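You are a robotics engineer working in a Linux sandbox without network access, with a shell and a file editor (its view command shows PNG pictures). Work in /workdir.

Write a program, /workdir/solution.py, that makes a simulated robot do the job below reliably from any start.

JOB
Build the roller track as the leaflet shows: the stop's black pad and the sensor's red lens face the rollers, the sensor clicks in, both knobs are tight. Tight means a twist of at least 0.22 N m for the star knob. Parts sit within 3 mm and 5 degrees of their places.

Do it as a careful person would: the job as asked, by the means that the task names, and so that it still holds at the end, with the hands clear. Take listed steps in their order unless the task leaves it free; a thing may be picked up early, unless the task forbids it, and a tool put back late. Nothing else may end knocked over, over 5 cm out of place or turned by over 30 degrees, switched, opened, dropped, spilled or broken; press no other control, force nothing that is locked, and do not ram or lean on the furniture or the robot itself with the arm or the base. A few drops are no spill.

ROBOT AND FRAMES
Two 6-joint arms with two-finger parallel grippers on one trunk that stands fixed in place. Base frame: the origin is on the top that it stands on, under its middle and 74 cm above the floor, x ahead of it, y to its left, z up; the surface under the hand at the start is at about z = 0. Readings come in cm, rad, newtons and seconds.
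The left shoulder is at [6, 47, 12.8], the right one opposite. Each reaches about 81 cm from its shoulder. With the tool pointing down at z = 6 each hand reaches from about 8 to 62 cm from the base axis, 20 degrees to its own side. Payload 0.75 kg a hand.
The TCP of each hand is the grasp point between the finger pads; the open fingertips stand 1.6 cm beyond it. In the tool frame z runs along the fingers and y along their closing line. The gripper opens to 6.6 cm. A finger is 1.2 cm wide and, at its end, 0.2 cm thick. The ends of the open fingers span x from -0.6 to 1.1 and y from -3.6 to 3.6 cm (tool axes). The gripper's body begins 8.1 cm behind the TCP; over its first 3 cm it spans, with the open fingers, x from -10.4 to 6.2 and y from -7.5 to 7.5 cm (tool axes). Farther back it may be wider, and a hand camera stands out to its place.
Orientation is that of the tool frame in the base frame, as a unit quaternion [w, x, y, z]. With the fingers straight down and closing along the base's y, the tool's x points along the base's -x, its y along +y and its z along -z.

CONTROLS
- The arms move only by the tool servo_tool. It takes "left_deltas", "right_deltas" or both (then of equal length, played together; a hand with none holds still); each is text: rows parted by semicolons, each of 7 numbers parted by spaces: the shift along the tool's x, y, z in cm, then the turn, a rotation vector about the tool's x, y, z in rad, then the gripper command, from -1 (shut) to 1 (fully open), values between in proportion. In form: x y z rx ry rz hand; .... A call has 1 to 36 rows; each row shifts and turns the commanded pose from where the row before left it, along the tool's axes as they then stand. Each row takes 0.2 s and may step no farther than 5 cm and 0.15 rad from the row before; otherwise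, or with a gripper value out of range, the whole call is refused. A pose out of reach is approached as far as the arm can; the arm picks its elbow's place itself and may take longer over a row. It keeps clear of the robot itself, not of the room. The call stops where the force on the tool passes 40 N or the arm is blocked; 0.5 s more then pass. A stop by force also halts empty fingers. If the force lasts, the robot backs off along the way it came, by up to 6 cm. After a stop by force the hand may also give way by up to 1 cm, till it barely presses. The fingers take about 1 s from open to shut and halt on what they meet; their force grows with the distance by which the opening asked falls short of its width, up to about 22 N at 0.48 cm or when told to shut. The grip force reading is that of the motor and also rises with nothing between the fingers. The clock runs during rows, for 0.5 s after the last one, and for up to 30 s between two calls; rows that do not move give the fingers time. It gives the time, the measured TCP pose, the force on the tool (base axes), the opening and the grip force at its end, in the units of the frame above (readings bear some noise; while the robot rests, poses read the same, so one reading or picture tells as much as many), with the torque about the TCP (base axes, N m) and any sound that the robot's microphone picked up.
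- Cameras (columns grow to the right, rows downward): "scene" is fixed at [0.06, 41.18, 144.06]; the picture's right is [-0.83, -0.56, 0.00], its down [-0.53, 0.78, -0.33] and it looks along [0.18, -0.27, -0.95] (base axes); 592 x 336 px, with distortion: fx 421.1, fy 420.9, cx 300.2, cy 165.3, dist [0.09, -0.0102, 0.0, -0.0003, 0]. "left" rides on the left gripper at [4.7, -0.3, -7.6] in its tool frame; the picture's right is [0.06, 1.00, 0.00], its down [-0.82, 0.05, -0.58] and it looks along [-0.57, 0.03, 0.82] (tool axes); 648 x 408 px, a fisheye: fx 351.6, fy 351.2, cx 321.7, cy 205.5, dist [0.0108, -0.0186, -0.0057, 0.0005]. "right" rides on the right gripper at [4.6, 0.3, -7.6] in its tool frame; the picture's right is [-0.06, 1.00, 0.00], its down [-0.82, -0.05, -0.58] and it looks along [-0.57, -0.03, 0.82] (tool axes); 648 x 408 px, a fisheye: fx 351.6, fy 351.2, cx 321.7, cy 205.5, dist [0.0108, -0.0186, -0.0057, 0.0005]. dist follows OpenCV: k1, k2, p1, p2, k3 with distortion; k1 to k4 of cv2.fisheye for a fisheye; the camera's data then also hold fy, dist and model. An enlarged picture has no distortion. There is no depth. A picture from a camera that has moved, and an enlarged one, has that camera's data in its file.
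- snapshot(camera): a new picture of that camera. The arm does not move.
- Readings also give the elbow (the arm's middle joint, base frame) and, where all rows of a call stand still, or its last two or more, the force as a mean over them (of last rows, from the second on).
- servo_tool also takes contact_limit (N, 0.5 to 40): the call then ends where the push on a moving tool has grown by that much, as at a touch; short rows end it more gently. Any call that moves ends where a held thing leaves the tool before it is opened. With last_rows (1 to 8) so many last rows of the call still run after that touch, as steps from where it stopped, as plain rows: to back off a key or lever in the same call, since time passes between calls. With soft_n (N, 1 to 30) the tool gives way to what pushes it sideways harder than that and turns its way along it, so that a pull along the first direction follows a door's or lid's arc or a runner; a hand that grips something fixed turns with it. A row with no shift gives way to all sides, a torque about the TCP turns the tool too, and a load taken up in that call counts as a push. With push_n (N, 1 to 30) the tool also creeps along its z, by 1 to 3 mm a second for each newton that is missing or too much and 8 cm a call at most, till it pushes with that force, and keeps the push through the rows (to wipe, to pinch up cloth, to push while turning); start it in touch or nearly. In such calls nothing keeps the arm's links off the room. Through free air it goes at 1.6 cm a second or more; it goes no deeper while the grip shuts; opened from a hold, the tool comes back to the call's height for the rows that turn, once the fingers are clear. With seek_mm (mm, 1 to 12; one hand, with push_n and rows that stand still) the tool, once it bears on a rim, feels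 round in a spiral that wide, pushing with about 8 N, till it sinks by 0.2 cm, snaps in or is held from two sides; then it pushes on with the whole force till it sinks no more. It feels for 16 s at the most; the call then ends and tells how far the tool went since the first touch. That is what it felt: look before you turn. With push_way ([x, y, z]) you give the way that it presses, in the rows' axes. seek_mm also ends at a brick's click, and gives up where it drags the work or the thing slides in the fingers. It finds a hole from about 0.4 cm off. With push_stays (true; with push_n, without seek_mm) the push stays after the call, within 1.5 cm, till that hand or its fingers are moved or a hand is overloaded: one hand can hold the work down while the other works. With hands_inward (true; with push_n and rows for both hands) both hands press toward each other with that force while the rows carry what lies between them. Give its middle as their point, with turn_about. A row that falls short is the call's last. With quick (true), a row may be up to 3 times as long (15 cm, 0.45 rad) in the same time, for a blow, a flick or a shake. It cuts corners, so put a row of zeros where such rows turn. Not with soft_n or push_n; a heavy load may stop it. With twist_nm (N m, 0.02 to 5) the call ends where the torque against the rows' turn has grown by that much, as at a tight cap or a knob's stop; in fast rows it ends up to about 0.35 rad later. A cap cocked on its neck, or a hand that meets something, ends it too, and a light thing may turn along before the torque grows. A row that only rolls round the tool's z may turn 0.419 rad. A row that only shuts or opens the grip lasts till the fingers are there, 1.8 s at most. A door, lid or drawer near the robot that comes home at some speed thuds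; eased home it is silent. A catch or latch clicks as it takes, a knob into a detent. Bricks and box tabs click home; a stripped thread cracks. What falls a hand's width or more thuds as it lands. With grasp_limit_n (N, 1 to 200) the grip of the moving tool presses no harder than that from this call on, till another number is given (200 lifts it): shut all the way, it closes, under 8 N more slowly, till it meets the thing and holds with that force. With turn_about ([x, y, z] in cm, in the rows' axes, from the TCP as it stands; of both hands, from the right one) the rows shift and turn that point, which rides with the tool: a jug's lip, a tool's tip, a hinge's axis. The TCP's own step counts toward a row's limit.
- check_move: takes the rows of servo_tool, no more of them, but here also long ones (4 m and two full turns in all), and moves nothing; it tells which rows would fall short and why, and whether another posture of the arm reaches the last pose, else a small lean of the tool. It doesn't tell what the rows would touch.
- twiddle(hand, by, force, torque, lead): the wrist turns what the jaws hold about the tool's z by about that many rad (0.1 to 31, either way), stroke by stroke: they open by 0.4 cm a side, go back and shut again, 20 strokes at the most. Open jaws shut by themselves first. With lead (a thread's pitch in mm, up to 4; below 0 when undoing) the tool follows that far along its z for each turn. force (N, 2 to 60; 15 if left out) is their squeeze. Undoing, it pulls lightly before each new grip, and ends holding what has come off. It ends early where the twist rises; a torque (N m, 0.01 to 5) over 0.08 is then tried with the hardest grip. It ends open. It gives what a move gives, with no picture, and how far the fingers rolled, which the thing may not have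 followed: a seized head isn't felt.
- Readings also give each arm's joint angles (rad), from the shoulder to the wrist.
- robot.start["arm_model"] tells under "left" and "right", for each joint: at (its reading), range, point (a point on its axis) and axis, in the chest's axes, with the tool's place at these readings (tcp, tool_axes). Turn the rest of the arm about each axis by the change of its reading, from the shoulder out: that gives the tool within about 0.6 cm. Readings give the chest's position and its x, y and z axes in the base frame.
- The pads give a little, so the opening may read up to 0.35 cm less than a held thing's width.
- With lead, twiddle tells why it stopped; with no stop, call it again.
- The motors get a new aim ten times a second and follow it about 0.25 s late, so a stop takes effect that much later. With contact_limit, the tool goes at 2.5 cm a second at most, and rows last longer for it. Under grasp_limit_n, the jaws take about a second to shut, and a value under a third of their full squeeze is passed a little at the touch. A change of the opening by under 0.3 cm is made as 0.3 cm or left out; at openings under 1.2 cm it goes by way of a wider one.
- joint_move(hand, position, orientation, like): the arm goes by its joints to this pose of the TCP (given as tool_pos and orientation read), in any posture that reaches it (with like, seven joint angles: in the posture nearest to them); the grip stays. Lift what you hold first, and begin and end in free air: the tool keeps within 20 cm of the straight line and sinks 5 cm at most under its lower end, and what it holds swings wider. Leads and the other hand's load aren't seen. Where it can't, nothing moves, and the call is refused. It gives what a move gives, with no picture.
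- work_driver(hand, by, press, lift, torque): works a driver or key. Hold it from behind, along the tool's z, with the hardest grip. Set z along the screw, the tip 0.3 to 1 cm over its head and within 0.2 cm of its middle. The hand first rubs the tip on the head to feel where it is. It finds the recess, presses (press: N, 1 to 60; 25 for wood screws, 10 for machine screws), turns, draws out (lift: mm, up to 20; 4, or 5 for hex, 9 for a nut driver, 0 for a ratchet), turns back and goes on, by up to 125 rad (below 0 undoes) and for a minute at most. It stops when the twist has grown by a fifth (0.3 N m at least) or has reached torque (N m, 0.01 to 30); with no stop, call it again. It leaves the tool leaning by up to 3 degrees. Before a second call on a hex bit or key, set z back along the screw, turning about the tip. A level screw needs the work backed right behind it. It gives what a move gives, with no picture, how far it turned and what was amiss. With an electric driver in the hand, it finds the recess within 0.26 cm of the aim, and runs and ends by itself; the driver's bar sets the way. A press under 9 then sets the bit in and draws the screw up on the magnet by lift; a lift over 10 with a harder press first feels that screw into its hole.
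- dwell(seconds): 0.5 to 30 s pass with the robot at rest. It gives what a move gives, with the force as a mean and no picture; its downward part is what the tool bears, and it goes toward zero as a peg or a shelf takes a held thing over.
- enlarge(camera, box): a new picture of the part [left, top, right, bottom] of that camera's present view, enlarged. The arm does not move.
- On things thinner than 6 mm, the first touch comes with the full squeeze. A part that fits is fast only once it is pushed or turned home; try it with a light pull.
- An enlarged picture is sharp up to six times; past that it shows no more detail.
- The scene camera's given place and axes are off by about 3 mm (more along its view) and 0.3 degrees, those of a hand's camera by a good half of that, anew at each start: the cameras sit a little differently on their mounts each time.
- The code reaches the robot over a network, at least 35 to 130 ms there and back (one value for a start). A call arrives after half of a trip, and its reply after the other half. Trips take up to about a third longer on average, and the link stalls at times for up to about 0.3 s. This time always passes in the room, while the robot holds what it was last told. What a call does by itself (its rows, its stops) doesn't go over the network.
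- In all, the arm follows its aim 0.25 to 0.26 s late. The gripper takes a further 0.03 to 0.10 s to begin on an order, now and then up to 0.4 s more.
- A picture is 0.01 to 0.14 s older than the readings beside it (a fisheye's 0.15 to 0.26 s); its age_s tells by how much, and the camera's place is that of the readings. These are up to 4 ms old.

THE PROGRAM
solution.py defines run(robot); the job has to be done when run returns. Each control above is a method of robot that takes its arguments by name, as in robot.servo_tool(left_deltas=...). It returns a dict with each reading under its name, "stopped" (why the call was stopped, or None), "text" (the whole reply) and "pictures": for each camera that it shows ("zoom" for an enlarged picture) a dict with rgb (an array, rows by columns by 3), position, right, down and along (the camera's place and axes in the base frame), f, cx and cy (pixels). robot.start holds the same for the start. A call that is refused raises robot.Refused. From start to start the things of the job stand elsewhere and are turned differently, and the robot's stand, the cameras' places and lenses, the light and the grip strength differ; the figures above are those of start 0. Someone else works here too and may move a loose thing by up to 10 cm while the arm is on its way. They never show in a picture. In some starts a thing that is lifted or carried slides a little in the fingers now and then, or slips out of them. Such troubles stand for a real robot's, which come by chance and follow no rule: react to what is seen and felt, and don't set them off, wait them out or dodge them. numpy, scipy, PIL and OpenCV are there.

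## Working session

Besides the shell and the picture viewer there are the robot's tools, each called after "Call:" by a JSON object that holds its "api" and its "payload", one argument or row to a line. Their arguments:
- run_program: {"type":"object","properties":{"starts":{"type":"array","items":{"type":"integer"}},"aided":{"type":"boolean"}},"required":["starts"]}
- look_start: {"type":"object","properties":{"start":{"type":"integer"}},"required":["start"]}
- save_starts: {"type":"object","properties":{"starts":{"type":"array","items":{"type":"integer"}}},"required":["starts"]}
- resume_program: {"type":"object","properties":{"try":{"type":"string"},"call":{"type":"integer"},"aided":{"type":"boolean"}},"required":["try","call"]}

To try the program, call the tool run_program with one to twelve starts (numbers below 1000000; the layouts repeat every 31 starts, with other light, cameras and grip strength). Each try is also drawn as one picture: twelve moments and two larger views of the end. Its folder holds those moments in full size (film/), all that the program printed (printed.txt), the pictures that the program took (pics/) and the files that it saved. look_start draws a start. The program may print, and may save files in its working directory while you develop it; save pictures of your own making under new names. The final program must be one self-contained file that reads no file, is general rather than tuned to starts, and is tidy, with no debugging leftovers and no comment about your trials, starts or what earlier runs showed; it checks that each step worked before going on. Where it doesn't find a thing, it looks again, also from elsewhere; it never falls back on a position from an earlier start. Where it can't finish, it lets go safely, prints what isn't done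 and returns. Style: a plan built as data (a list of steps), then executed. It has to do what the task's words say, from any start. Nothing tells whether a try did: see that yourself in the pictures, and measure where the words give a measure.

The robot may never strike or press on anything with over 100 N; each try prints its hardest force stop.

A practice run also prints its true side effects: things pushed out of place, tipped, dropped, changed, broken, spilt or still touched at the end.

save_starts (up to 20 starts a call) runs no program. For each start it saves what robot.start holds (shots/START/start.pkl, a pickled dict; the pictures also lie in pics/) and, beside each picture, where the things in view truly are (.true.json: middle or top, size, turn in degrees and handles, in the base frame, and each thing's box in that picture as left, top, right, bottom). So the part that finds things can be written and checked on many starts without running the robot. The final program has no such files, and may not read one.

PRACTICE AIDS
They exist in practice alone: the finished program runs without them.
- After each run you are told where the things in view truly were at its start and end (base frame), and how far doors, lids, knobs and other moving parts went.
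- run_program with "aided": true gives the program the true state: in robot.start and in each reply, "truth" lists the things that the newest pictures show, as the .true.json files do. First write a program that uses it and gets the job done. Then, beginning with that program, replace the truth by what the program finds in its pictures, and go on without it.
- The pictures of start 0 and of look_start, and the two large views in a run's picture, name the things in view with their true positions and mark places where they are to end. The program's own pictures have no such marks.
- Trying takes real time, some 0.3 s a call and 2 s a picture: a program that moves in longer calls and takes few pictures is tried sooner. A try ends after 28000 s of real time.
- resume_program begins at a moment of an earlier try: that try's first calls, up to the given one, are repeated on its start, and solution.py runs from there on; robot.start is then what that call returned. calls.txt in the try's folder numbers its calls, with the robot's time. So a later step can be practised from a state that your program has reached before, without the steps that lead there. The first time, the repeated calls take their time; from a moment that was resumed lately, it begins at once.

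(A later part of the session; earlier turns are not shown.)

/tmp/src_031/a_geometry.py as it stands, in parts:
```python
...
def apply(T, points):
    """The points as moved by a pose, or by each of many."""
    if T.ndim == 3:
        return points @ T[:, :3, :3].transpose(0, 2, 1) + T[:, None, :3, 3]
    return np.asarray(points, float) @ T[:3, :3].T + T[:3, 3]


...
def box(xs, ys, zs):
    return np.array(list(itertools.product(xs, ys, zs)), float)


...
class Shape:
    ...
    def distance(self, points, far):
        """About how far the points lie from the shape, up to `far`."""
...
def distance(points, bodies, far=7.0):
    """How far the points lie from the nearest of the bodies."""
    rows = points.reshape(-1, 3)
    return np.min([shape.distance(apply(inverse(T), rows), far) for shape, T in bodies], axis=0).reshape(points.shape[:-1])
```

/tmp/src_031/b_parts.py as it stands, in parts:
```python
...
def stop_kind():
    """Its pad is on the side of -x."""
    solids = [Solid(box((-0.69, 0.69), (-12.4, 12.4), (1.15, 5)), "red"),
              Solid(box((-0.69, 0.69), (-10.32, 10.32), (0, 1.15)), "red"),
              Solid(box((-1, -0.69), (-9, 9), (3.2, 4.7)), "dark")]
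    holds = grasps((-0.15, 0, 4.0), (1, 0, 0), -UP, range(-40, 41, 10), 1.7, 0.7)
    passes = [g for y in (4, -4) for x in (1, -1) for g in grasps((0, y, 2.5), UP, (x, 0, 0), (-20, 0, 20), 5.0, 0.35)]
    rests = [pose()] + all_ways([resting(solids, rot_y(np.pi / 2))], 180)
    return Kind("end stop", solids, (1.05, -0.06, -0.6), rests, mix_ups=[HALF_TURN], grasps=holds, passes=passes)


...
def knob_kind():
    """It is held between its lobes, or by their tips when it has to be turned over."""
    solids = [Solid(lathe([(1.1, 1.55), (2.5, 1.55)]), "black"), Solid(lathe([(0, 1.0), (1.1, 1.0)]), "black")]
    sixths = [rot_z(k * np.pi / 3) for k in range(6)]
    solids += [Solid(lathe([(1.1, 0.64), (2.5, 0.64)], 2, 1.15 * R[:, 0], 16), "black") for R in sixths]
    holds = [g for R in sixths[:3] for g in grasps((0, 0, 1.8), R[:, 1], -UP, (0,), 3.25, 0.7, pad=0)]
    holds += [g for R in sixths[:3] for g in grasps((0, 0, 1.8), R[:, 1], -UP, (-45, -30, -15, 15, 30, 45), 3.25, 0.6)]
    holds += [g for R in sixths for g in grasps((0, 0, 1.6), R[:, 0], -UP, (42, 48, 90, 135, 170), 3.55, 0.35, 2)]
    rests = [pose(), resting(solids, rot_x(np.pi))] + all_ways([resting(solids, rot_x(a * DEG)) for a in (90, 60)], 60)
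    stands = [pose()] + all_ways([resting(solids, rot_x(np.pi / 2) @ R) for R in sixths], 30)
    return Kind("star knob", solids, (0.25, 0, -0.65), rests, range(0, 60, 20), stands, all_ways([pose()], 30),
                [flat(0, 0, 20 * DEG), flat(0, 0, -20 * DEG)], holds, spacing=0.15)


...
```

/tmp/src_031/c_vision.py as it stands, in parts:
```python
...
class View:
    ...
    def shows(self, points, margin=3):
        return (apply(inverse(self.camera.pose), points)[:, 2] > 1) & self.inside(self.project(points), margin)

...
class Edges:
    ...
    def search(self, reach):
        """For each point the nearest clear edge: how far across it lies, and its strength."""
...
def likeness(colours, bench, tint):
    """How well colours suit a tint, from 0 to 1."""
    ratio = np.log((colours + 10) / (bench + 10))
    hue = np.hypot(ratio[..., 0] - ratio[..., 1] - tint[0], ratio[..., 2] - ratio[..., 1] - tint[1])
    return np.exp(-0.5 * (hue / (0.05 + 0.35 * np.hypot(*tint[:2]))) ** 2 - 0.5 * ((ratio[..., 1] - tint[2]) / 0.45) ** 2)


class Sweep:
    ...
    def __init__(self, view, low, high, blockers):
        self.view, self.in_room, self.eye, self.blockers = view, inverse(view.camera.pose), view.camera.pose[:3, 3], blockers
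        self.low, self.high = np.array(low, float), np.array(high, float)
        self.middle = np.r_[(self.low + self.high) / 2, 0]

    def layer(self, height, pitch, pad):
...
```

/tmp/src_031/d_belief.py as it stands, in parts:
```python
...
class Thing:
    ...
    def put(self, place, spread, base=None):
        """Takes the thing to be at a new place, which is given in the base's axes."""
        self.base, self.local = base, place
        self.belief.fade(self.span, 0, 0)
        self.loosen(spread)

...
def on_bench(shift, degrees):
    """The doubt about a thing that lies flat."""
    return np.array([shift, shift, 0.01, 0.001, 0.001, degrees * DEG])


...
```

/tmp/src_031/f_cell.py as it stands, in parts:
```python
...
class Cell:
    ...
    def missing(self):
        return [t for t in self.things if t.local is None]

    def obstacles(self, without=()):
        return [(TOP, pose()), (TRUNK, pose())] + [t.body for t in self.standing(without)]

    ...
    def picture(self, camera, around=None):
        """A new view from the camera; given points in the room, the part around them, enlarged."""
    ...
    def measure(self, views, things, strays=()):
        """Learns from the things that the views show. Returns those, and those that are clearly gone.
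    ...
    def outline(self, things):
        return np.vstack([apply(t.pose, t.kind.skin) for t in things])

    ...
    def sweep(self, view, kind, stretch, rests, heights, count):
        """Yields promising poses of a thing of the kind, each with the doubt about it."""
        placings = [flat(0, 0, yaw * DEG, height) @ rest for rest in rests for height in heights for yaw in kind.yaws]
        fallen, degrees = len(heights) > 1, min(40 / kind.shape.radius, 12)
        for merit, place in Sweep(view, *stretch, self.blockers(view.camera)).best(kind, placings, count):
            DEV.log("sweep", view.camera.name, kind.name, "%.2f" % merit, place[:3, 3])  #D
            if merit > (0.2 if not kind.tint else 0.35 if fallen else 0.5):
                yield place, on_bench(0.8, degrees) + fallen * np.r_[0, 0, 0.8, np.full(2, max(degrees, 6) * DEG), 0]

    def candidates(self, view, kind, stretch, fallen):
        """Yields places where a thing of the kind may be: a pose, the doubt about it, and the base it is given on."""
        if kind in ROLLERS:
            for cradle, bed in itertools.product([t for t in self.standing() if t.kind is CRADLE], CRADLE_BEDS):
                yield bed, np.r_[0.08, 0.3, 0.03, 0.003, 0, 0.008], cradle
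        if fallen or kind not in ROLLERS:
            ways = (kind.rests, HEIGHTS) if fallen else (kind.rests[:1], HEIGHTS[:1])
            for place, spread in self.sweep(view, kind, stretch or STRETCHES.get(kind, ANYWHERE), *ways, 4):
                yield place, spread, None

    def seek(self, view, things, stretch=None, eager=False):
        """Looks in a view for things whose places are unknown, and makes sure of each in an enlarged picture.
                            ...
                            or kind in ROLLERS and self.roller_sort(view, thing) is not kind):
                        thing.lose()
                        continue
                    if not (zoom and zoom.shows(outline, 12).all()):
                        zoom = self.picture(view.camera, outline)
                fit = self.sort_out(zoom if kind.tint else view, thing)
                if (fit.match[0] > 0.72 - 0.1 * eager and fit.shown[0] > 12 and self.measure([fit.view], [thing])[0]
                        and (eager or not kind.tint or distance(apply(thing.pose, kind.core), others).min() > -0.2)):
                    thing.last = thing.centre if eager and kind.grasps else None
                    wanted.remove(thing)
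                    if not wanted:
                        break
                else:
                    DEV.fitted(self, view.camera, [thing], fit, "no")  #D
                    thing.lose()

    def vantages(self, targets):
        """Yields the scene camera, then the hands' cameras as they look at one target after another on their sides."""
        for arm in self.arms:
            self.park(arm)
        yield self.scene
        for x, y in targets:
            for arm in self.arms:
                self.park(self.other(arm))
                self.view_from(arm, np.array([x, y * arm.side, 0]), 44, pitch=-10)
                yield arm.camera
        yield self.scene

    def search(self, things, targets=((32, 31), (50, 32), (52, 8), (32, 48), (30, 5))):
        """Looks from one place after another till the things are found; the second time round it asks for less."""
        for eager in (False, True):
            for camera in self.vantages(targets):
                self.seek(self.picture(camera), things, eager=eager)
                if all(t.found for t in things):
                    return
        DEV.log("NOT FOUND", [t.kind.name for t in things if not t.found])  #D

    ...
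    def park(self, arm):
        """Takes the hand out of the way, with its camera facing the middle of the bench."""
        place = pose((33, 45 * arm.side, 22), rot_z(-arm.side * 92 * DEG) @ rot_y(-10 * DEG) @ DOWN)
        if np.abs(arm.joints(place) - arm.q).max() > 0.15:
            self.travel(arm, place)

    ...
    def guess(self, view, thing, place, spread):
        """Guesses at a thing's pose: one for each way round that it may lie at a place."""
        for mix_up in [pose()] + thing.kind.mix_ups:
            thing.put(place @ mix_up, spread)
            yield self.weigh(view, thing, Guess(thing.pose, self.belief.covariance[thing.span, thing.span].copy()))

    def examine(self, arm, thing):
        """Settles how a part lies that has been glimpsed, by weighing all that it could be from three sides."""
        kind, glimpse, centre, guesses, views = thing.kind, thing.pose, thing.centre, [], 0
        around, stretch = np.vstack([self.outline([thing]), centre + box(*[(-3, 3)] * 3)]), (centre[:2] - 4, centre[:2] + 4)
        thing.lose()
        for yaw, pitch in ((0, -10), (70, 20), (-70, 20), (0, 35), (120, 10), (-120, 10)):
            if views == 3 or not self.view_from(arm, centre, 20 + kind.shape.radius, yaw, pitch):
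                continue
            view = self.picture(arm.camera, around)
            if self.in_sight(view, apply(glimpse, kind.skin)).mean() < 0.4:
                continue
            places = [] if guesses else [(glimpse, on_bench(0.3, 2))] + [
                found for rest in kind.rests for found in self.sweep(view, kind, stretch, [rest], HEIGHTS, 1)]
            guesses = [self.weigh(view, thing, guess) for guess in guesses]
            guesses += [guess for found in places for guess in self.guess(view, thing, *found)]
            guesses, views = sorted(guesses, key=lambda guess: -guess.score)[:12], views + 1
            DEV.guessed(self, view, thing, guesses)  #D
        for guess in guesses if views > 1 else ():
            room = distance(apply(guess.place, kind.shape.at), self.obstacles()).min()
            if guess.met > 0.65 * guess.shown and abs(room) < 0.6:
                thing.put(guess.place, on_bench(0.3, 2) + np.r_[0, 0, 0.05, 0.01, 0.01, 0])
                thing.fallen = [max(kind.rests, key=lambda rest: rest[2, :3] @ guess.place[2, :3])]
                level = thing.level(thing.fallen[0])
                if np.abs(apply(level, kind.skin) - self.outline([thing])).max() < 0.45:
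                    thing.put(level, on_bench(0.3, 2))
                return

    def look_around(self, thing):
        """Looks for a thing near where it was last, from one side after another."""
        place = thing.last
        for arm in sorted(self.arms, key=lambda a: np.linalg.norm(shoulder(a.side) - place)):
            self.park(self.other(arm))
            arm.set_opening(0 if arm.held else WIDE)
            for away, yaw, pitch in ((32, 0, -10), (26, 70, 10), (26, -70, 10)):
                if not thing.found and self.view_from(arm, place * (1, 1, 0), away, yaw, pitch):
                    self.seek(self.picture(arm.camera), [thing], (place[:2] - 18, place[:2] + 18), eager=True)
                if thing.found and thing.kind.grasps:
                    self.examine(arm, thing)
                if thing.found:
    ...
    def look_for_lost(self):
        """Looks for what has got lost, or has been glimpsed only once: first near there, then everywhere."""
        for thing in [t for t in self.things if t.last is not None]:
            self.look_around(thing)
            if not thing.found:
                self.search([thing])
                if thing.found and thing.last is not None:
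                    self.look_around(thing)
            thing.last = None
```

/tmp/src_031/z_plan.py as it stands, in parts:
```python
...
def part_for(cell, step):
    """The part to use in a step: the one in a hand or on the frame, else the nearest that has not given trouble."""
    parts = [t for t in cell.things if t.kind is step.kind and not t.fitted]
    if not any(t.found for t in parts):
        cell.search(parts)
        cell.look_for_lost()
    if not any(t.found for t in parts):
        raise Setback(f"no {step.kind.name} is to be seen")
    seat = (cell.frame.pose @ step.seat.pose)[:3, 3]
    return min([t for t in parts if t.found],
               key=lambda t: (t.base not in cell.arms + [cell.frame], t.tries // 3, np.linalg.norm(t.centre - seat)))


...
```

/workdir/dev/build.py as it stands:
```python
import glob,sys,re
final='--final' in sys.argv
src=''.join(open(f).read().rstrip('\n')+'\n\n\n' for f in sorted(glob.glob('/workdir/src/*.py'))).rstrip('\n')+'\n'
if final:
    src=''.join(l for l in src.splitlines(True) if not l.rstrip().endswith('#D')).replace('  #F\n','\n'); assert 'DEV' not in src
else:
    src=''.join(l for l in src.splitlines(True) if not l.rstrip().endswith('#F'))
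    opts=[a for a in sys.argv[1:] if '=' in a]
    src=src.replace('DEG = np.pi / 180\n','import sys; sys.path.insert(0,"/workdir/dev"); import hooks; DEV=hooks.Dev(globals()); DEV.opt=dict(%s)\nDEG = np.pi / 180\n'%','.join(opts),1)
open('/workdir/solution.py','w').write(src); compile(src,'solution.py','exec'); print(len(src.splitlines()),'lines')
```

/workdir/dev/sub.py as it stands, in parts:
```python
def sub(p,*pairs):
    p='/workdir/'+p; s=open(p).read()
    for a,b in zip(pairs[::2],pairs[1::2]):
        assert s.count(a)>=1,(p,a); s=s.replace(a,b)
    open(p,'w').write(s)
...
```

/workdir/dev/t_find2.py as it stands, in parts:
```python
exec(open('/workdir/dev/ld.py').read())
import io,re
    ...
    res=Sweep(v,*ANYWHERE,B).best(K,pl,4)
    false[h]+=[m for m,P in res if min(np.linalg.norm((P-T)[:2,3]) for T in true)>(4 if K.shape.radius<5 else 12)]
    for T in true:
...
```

```bash
cd /workdir; cat dev/sub.py; cat > /tmp/e.py <<'E'
import sys; sys.path.insert(0,'/workdir/dev')
from sub import *
sub('src/c_vision.py',
'''        self.middle = np.r_[(self.low + self.high) / 2, 0]
''','''        points = box(*np.linspace(low, high, 30).T, (0,))
        weights = (view.shows(points) + 1e-6) / np.linalg.norm(points - self.eye, axis=1) ** 3
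        self.middle = np.average(points, axis=0, weights=weights)      # of what the picture shows of the stretch
''',
'''(ratio[..., 1] - tint[2]) / 0.45) ** 2)''','''(ratio[..., 1] - tint[2]) / 0.55) ** 2)''')
sub('src/b_parts.py','(1.05, -0.06, -0.6)','(1.1, -0.1, -0.95)','(0.25, 0, -0.65), rests','(0.27, 0, -0.55), rests')
sub('src/f_cell.py',
'''            if merit > (0.2 if not kind.tint else 0.35 if fallen else 0.5):''',
'''            if merit > (0.38 if kind.tint else 0.2):''',
'''*ways, 4):''','''*ways, 4 + 2 * fallen):''',
'''                    thing.last = thing.centre if eager and kind.grasps else None
''','',
'''        """Yields the scene camera, then the hands' cameras as they look at one target after another on their sides."""''',
'''        """Yields the scene camera, then each hand's camera over one target after another, and the scene camera again."""''',
'''                yield arm.camera
        yield self.scene
''','''                yield from (arm.camera, self.scene)
''',
'''                self.seek(self.picture(camera), things, eager=eager)
                if all''','''                sought = [t for t in things if not t.found]
                self.seek(self.picture(camera), sought, eager=eager)
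                for glimpsed in [t for t in sought if eager and t.found and t.kind.grasps]:
                    self.look_around(glimpsed, glimpsed.centre)
                if all''',
'''            self.park(arm)
        self.search(self.missing())''','''            self.park(arm)
        self.measure([self.picture(self.scene, self.outline([self.frame]))], [self.frame])
        self.search(self.missing())''',
'''        for guess in guesses if views > 1 else ():
            room = distance(apply(guess.place, kind.shape.at), self.obstacles()).min()
            if guess.met > 0.65 * guess.shown and abs(room) < 0.6:
                thing.put(guess.place, on_bench(0.3, 2) + np.r_[0, 0, 0.05, 0.01, 0.01, 0])
                thing.fallen = [max(kind.rests, key=lambda rest: rest[2, :3] @ guess.place[2, :3])]
                level = thing.level(thing.fallen[0])
                if np.abs(apply(level, kind.skin) - self.outline([thing])).max() < 0.45:
                    thing.put(level, on_bench(0.3, 2))
                return

    def look_around(self, thing):
        """Looks for a thing near where it was last, from one side after another."""
        place = thing.last
''','''        for guess in guesses if views > 1 else ():
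            if guess.met > 0.65 * guess.shown and self.believe(thing, guess.place):
                return

    def believe(self, thing, place):
        """Takes a part to lie at a place, if it touches something there and is not inside it. Tells whether it does."""
        kind, others = thing.kind, self.obstacles()
        room, inner = (distance(apply(place, points), others).min() for points in (kind.shape.at, kind.core))
        if abs(room) > 0.6 or inner < -0.3:
            return False
        thing.put(place, on_bench(0.3, 2) + np.r_[0, 0, 0.2, 0.015, 0.015, 0])
        thing.fallen = [max(kind.rests, key=lambda rest: rest[2, :3] @ place[2, :3])]
        level = thing.level(thing.fallen[0])
        alone = distance(apply(level, kind.shape.at), others[1:]).min() > 0
        if np.abs(apply(level, kind.skin) - self.outline([thing])).max() < (0.75 if alone else 0.45):
            thing.put(level, on_bench(0.3, 2))
        return True

    def look_around(self, thing, place):
        """Looks for a thing near a place, from one side after another."""
''',
'''        """Looks for what has got lost, or has been glimpsed only once: first near there, then everywhere."""
        for thing in [t for t in self.things if t.last is not None]:
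            self.look_around(thing)
            if not thing.found:
                self.search([thing])
                if thing.found and thing.last is not None:
                    self.look_around(thing)
''','''        """Looks for what has got lost: first near where it was last, then everywhere."""
        for thing in [t for t in self.things if t.last is not None]:
            self.look_around(thing, thing.last)
            if not thing.found:
                self.search([thing])
''')
sub('src/z_plan.py','''        cell.search(parts)
        cell.look_for_lost()
''','''        cell.search(parts)
''')
E
python3 /tmp/e.py; sed -i 's/np.linalg.norm((P-T)\[:2,3\])/np.linalg.norm(apply(P,K.shape.centre)-apply(T,K.shape.centre))/g' dev/t_find2.py
export OMP_NUM_THREADS=1 OPENBLAS_NUM_THREADS=1; V=1 python3 dev/t_find2.py STOP SENSOR CRADLE > /tmp/o1 2>&1 & V=1 python3 dev/t_find2.py KNOB GUIDE > /tmp/o2 2>&1; wait; cat /tmp/o1 /tmp/o2
```

```text
def sub(p,*pairs):
    p='/workdir/'+p; s=open(p).read()
    for a,b in zip(pairs[::2],pairs[1::2]):
        assert s.count(a)>=1,(p,a); s=s.replace(a,b)
    open(p,'w').write(s)
def cut(p,a,b,new):
    p='/workdir/'+p; s=open(p).read(); i=s.index(a); j=s.index(b,i) if b else len(s); open(p,'w').write(s[:i]+new+s[j:])
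026_start8/080_right [ 42. -48.] vis0.6 far 43 m 0.00 like 0.83 [ 1.09 -0.1  -0.77]
026_start9/070_right [ 28. -45.] vis0.9 far 44 m 0.48 like 0.81 [ 1.11 -0.08 -0.64]
028_start33/079_right [ 39. -41.] vis0.6 far 41 m 0.41 like 0.52 [ 1.03 -0.07 -0.47]
028_start35/068_right [ 30. -55.] vis0.7 far 48 m 0.46 like 0.79 [ 1.28 -0.13 -0.97]
029_start36/070_right [ 29. -57.] vis0.6 far 48 m 0.38 like 0.71 [ 1.22 -0.1  -1.08]
029_start39/068_right [ 41. -48.] vis0.6 far 48 m 0.45 like 0.41 [ 0.49 -0.04 -1.14]
029_start39/079_right [ 41. -48.] vis0.6 far 43 m 0.45 like 0.79 [ 1.1  -0.1  -0.75]
029_start42/103_right [ 39. -61.] vis0.6 far 46 m 0.43 like 0.29 [ 0.46 -0.03 -0.91]
030_start69/071_right [ 38. -57.] vis0.6 far 49 m 0.40 like 0.33 [ 0.54 -0.05 -1.33]
030_start70/065_right [ 41. -48.] vis0.6 far 48 m 0.42 like 0.36 [ 0.45 -0.08 -1.25]
030_start70/080_right [ 41. -48.] vis0.6 far 43 m 0.00 like 0.79 [ 1.07 -0.09 -0.66]
030_start70/113_scene [ 41. -48.] vis1.0 far 225 m 0.47 like 0.42 [ 0.84 -0.08 -1.2 ]
030_start71/047_scene [ 28. -45.] vis0.9 far 126 m 0.49 like 0.84 [ 1.15 -0.11 -0.63]
031_start95/066_right [ 37. -43.] vis1.0 far 44 m 0.00 like 0.03 [ 0.04  0.   -0.31]
031_start97/072_right [ 30. -55.] vis0.6 far 47 m 0.46 like 0.74 [ 1.14 -0.12 -1.14]
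STOP scene 26 mean 0.67 [0.47 0.49 0.54 0.55 0.58 0.64 0.67 0.67 0.68 0.68] false [0.47 0.43 0.42 0.42 0.41 0.4  0.4  0.4 ] >.38: 15 of 44
STOP hand 30 mean 0.48 [0.   0.   0.   0.38 0.4  0.41 0.42 0.43 0.45 0.45] false [0.46 0.46 0.45 0.45 0.45 0.44 0.44 0.44] >.38: 76 of 385
029_start38/069_right [ 61. -36.] vis0.6 far 53 m 0.49 like 0.45 [ 0.01  0.22 -0.77]
029_start42/093_right [ 51. -38.] vis0.6 far 43 m 0.49 like 0.91 [-0.17  0.48 -0.1 ]
031_start95/066_right [ 45. -38.] vis0.9 far 45 m 0.32 like 0.06 [ 0.06  0.01 -0.11]
SENSOR scene 38 mean 0.70 [0.58 0.6  0.63 0.63 0.63 0.64 0.67 0.68 0.69 0.69] false [0.34 0.34 0.34 0.33 0.33 0.33 0.33 0.33] >.38: 0 of 75
SENSOR hand 46 mean 0.70 [0.32 0.49 0.49 0.52 0.54 0.56 0.61 0.61 0.61 0.62] false [0.39 0.37 0.36 0.36 0.36 0.35 0.35 0.34] >.38: 1 of 330
026_start7/096_left [38. 25.] vis0.8 far 53 m 0.47 like 0.27 [ 0.25 -0.02 -1.18]
029_start36/097_left [36. 22.] vis0.7 far 53 m 0.47 like 0.22 [ 0.21 -0.03 -1.25]
029_start38/095_left [38. 24.] vis0.6 far 53 m 0.43 like 0.18 [ 0.22 -0.03 -1.19]
029_start42/093_right [30. 21.] vis0.6 far 58 m 0.45 like 0.36 [ 0.36 -0.04 -0.82]
029_start42/098_left [30. 21.] vis0.6 far 54 m 0.39 like 0.18 [ 0.24 -0.02 -1.44]
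029_start42/108_left [30. 21.] vis0.6 far 41 m 0.46 like 0.64 [ 0.49 -0.25 -0.25]
030_start68/085_left [ 30. -19.] vis0.6 far 56 m 0.50 like 0.38 [ 0.44 -0.12 -0.69]
030_start68/106_left [ 30. -19.] vis0.6 far 56 m 0.49 like 0.48 [ 0.29 -0.07 -0.69]
030_start68/112_right [ 30. -19.] vis0.6 far 41 m 0.48 like 0.60 [ 0.43 -0.21 -0.46]
CRADLE scene 70 mean 0.71 [0.51 0.59 0.61 0.62 0.62 0.63 0.63 0.64 0.65 0.67] false [] >.38: 0 of 0
CRADLE hand 77 mean 0.65 [0.39 0.43 0.45 0.46 0.47 0.47 0.48 0.49 0.5  0.5 ] false [0.39 0.37 0.37 0.37 0.36 0.35 0.35 0.35] >.38: 1 of 65
031_start95/051_scene [60. 31.] vis1.0 far 176 m 0.50 like 0.10 [-0.03  0.   -0.17]
KNOB scene 57 mean 0.73 [0.5  0.62 0.64 0.66 0.66 0.68 0.69 0.69 0.7  0.7 ] false [0.56 0.52 0.5  0.5  0.49 0.49 0.49 0.49] >.38: 86 of 92
KNOB hand 85 mean 0.74 [0.51 0.55 0.55 0.57 0.58 0.59 0.62 0.62 0.62 0.62] false [0.63 0.61 0.57 0.57 0.57 0.56 0.56 0.54] >.38: 297 of 416
026_start15/065_left [57. 29.] vis0.6 far 52 m 0.45 like 0.33 [ 0.33 -0.58 -0.91]
026_start6/064_left [53. 33.] vis0.6 far 50 m 0.00 like 0.35 [ 0.32 -0.52  0.4 ]
026_start7/069_right [ 54. -23.] vis0.7 far 52 m 0.00 like 0.53 [ 0.29 -0.69  0.42]
029_start38/069_right [ 54. -23.] vis0.6 far 52 m 0.00 like 0.41 [ 0.34 -0.57  0.33]
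029_start42/108_left [49. 34.] vis0.7 far 51 m 0.00 like 0.86 [ 0.37 -0.88  0.34]
029_start43/072_right [ 56. -19.] vis0.7 far 55 m 0.00 like 0.60 [ 0.33 -0.76  0.16]
030_start68/106_left [52.  0.] vis0.7 far 54 m 0.00 like 0.51 [ 0.33 -0.69  0.43]
030_start70/111_right [53. -6.] vis0.6 far 53 m 0.00 like 0.17 [ 0.24 -0.36 -1.2 ]
031_start95/051_scene [51. 30.] vis0.6 far 172 m 0.44 like 0.36 [ 0.33 -0.53  0.35]
GUIDE scene 68 mean 0.83 [0.44 0.57 0.68 0.7  0.71 0.74 0.74 0.74 0.75 0.77] false [0.38] >.38: 1 of 1
GUIDE hand 106 mean 0.69 [0.   0.   0.   0.   0.   0.   0.   0.45 0.52 0.52] false [0.56 0.53 0.53 0.5  0.5  0.5  0.5  0.49] >.38: 33 of 85
```

```bash
cd /workdir; python3 dev/build.py 'steps=[]'
```

```text
2214 lines
```

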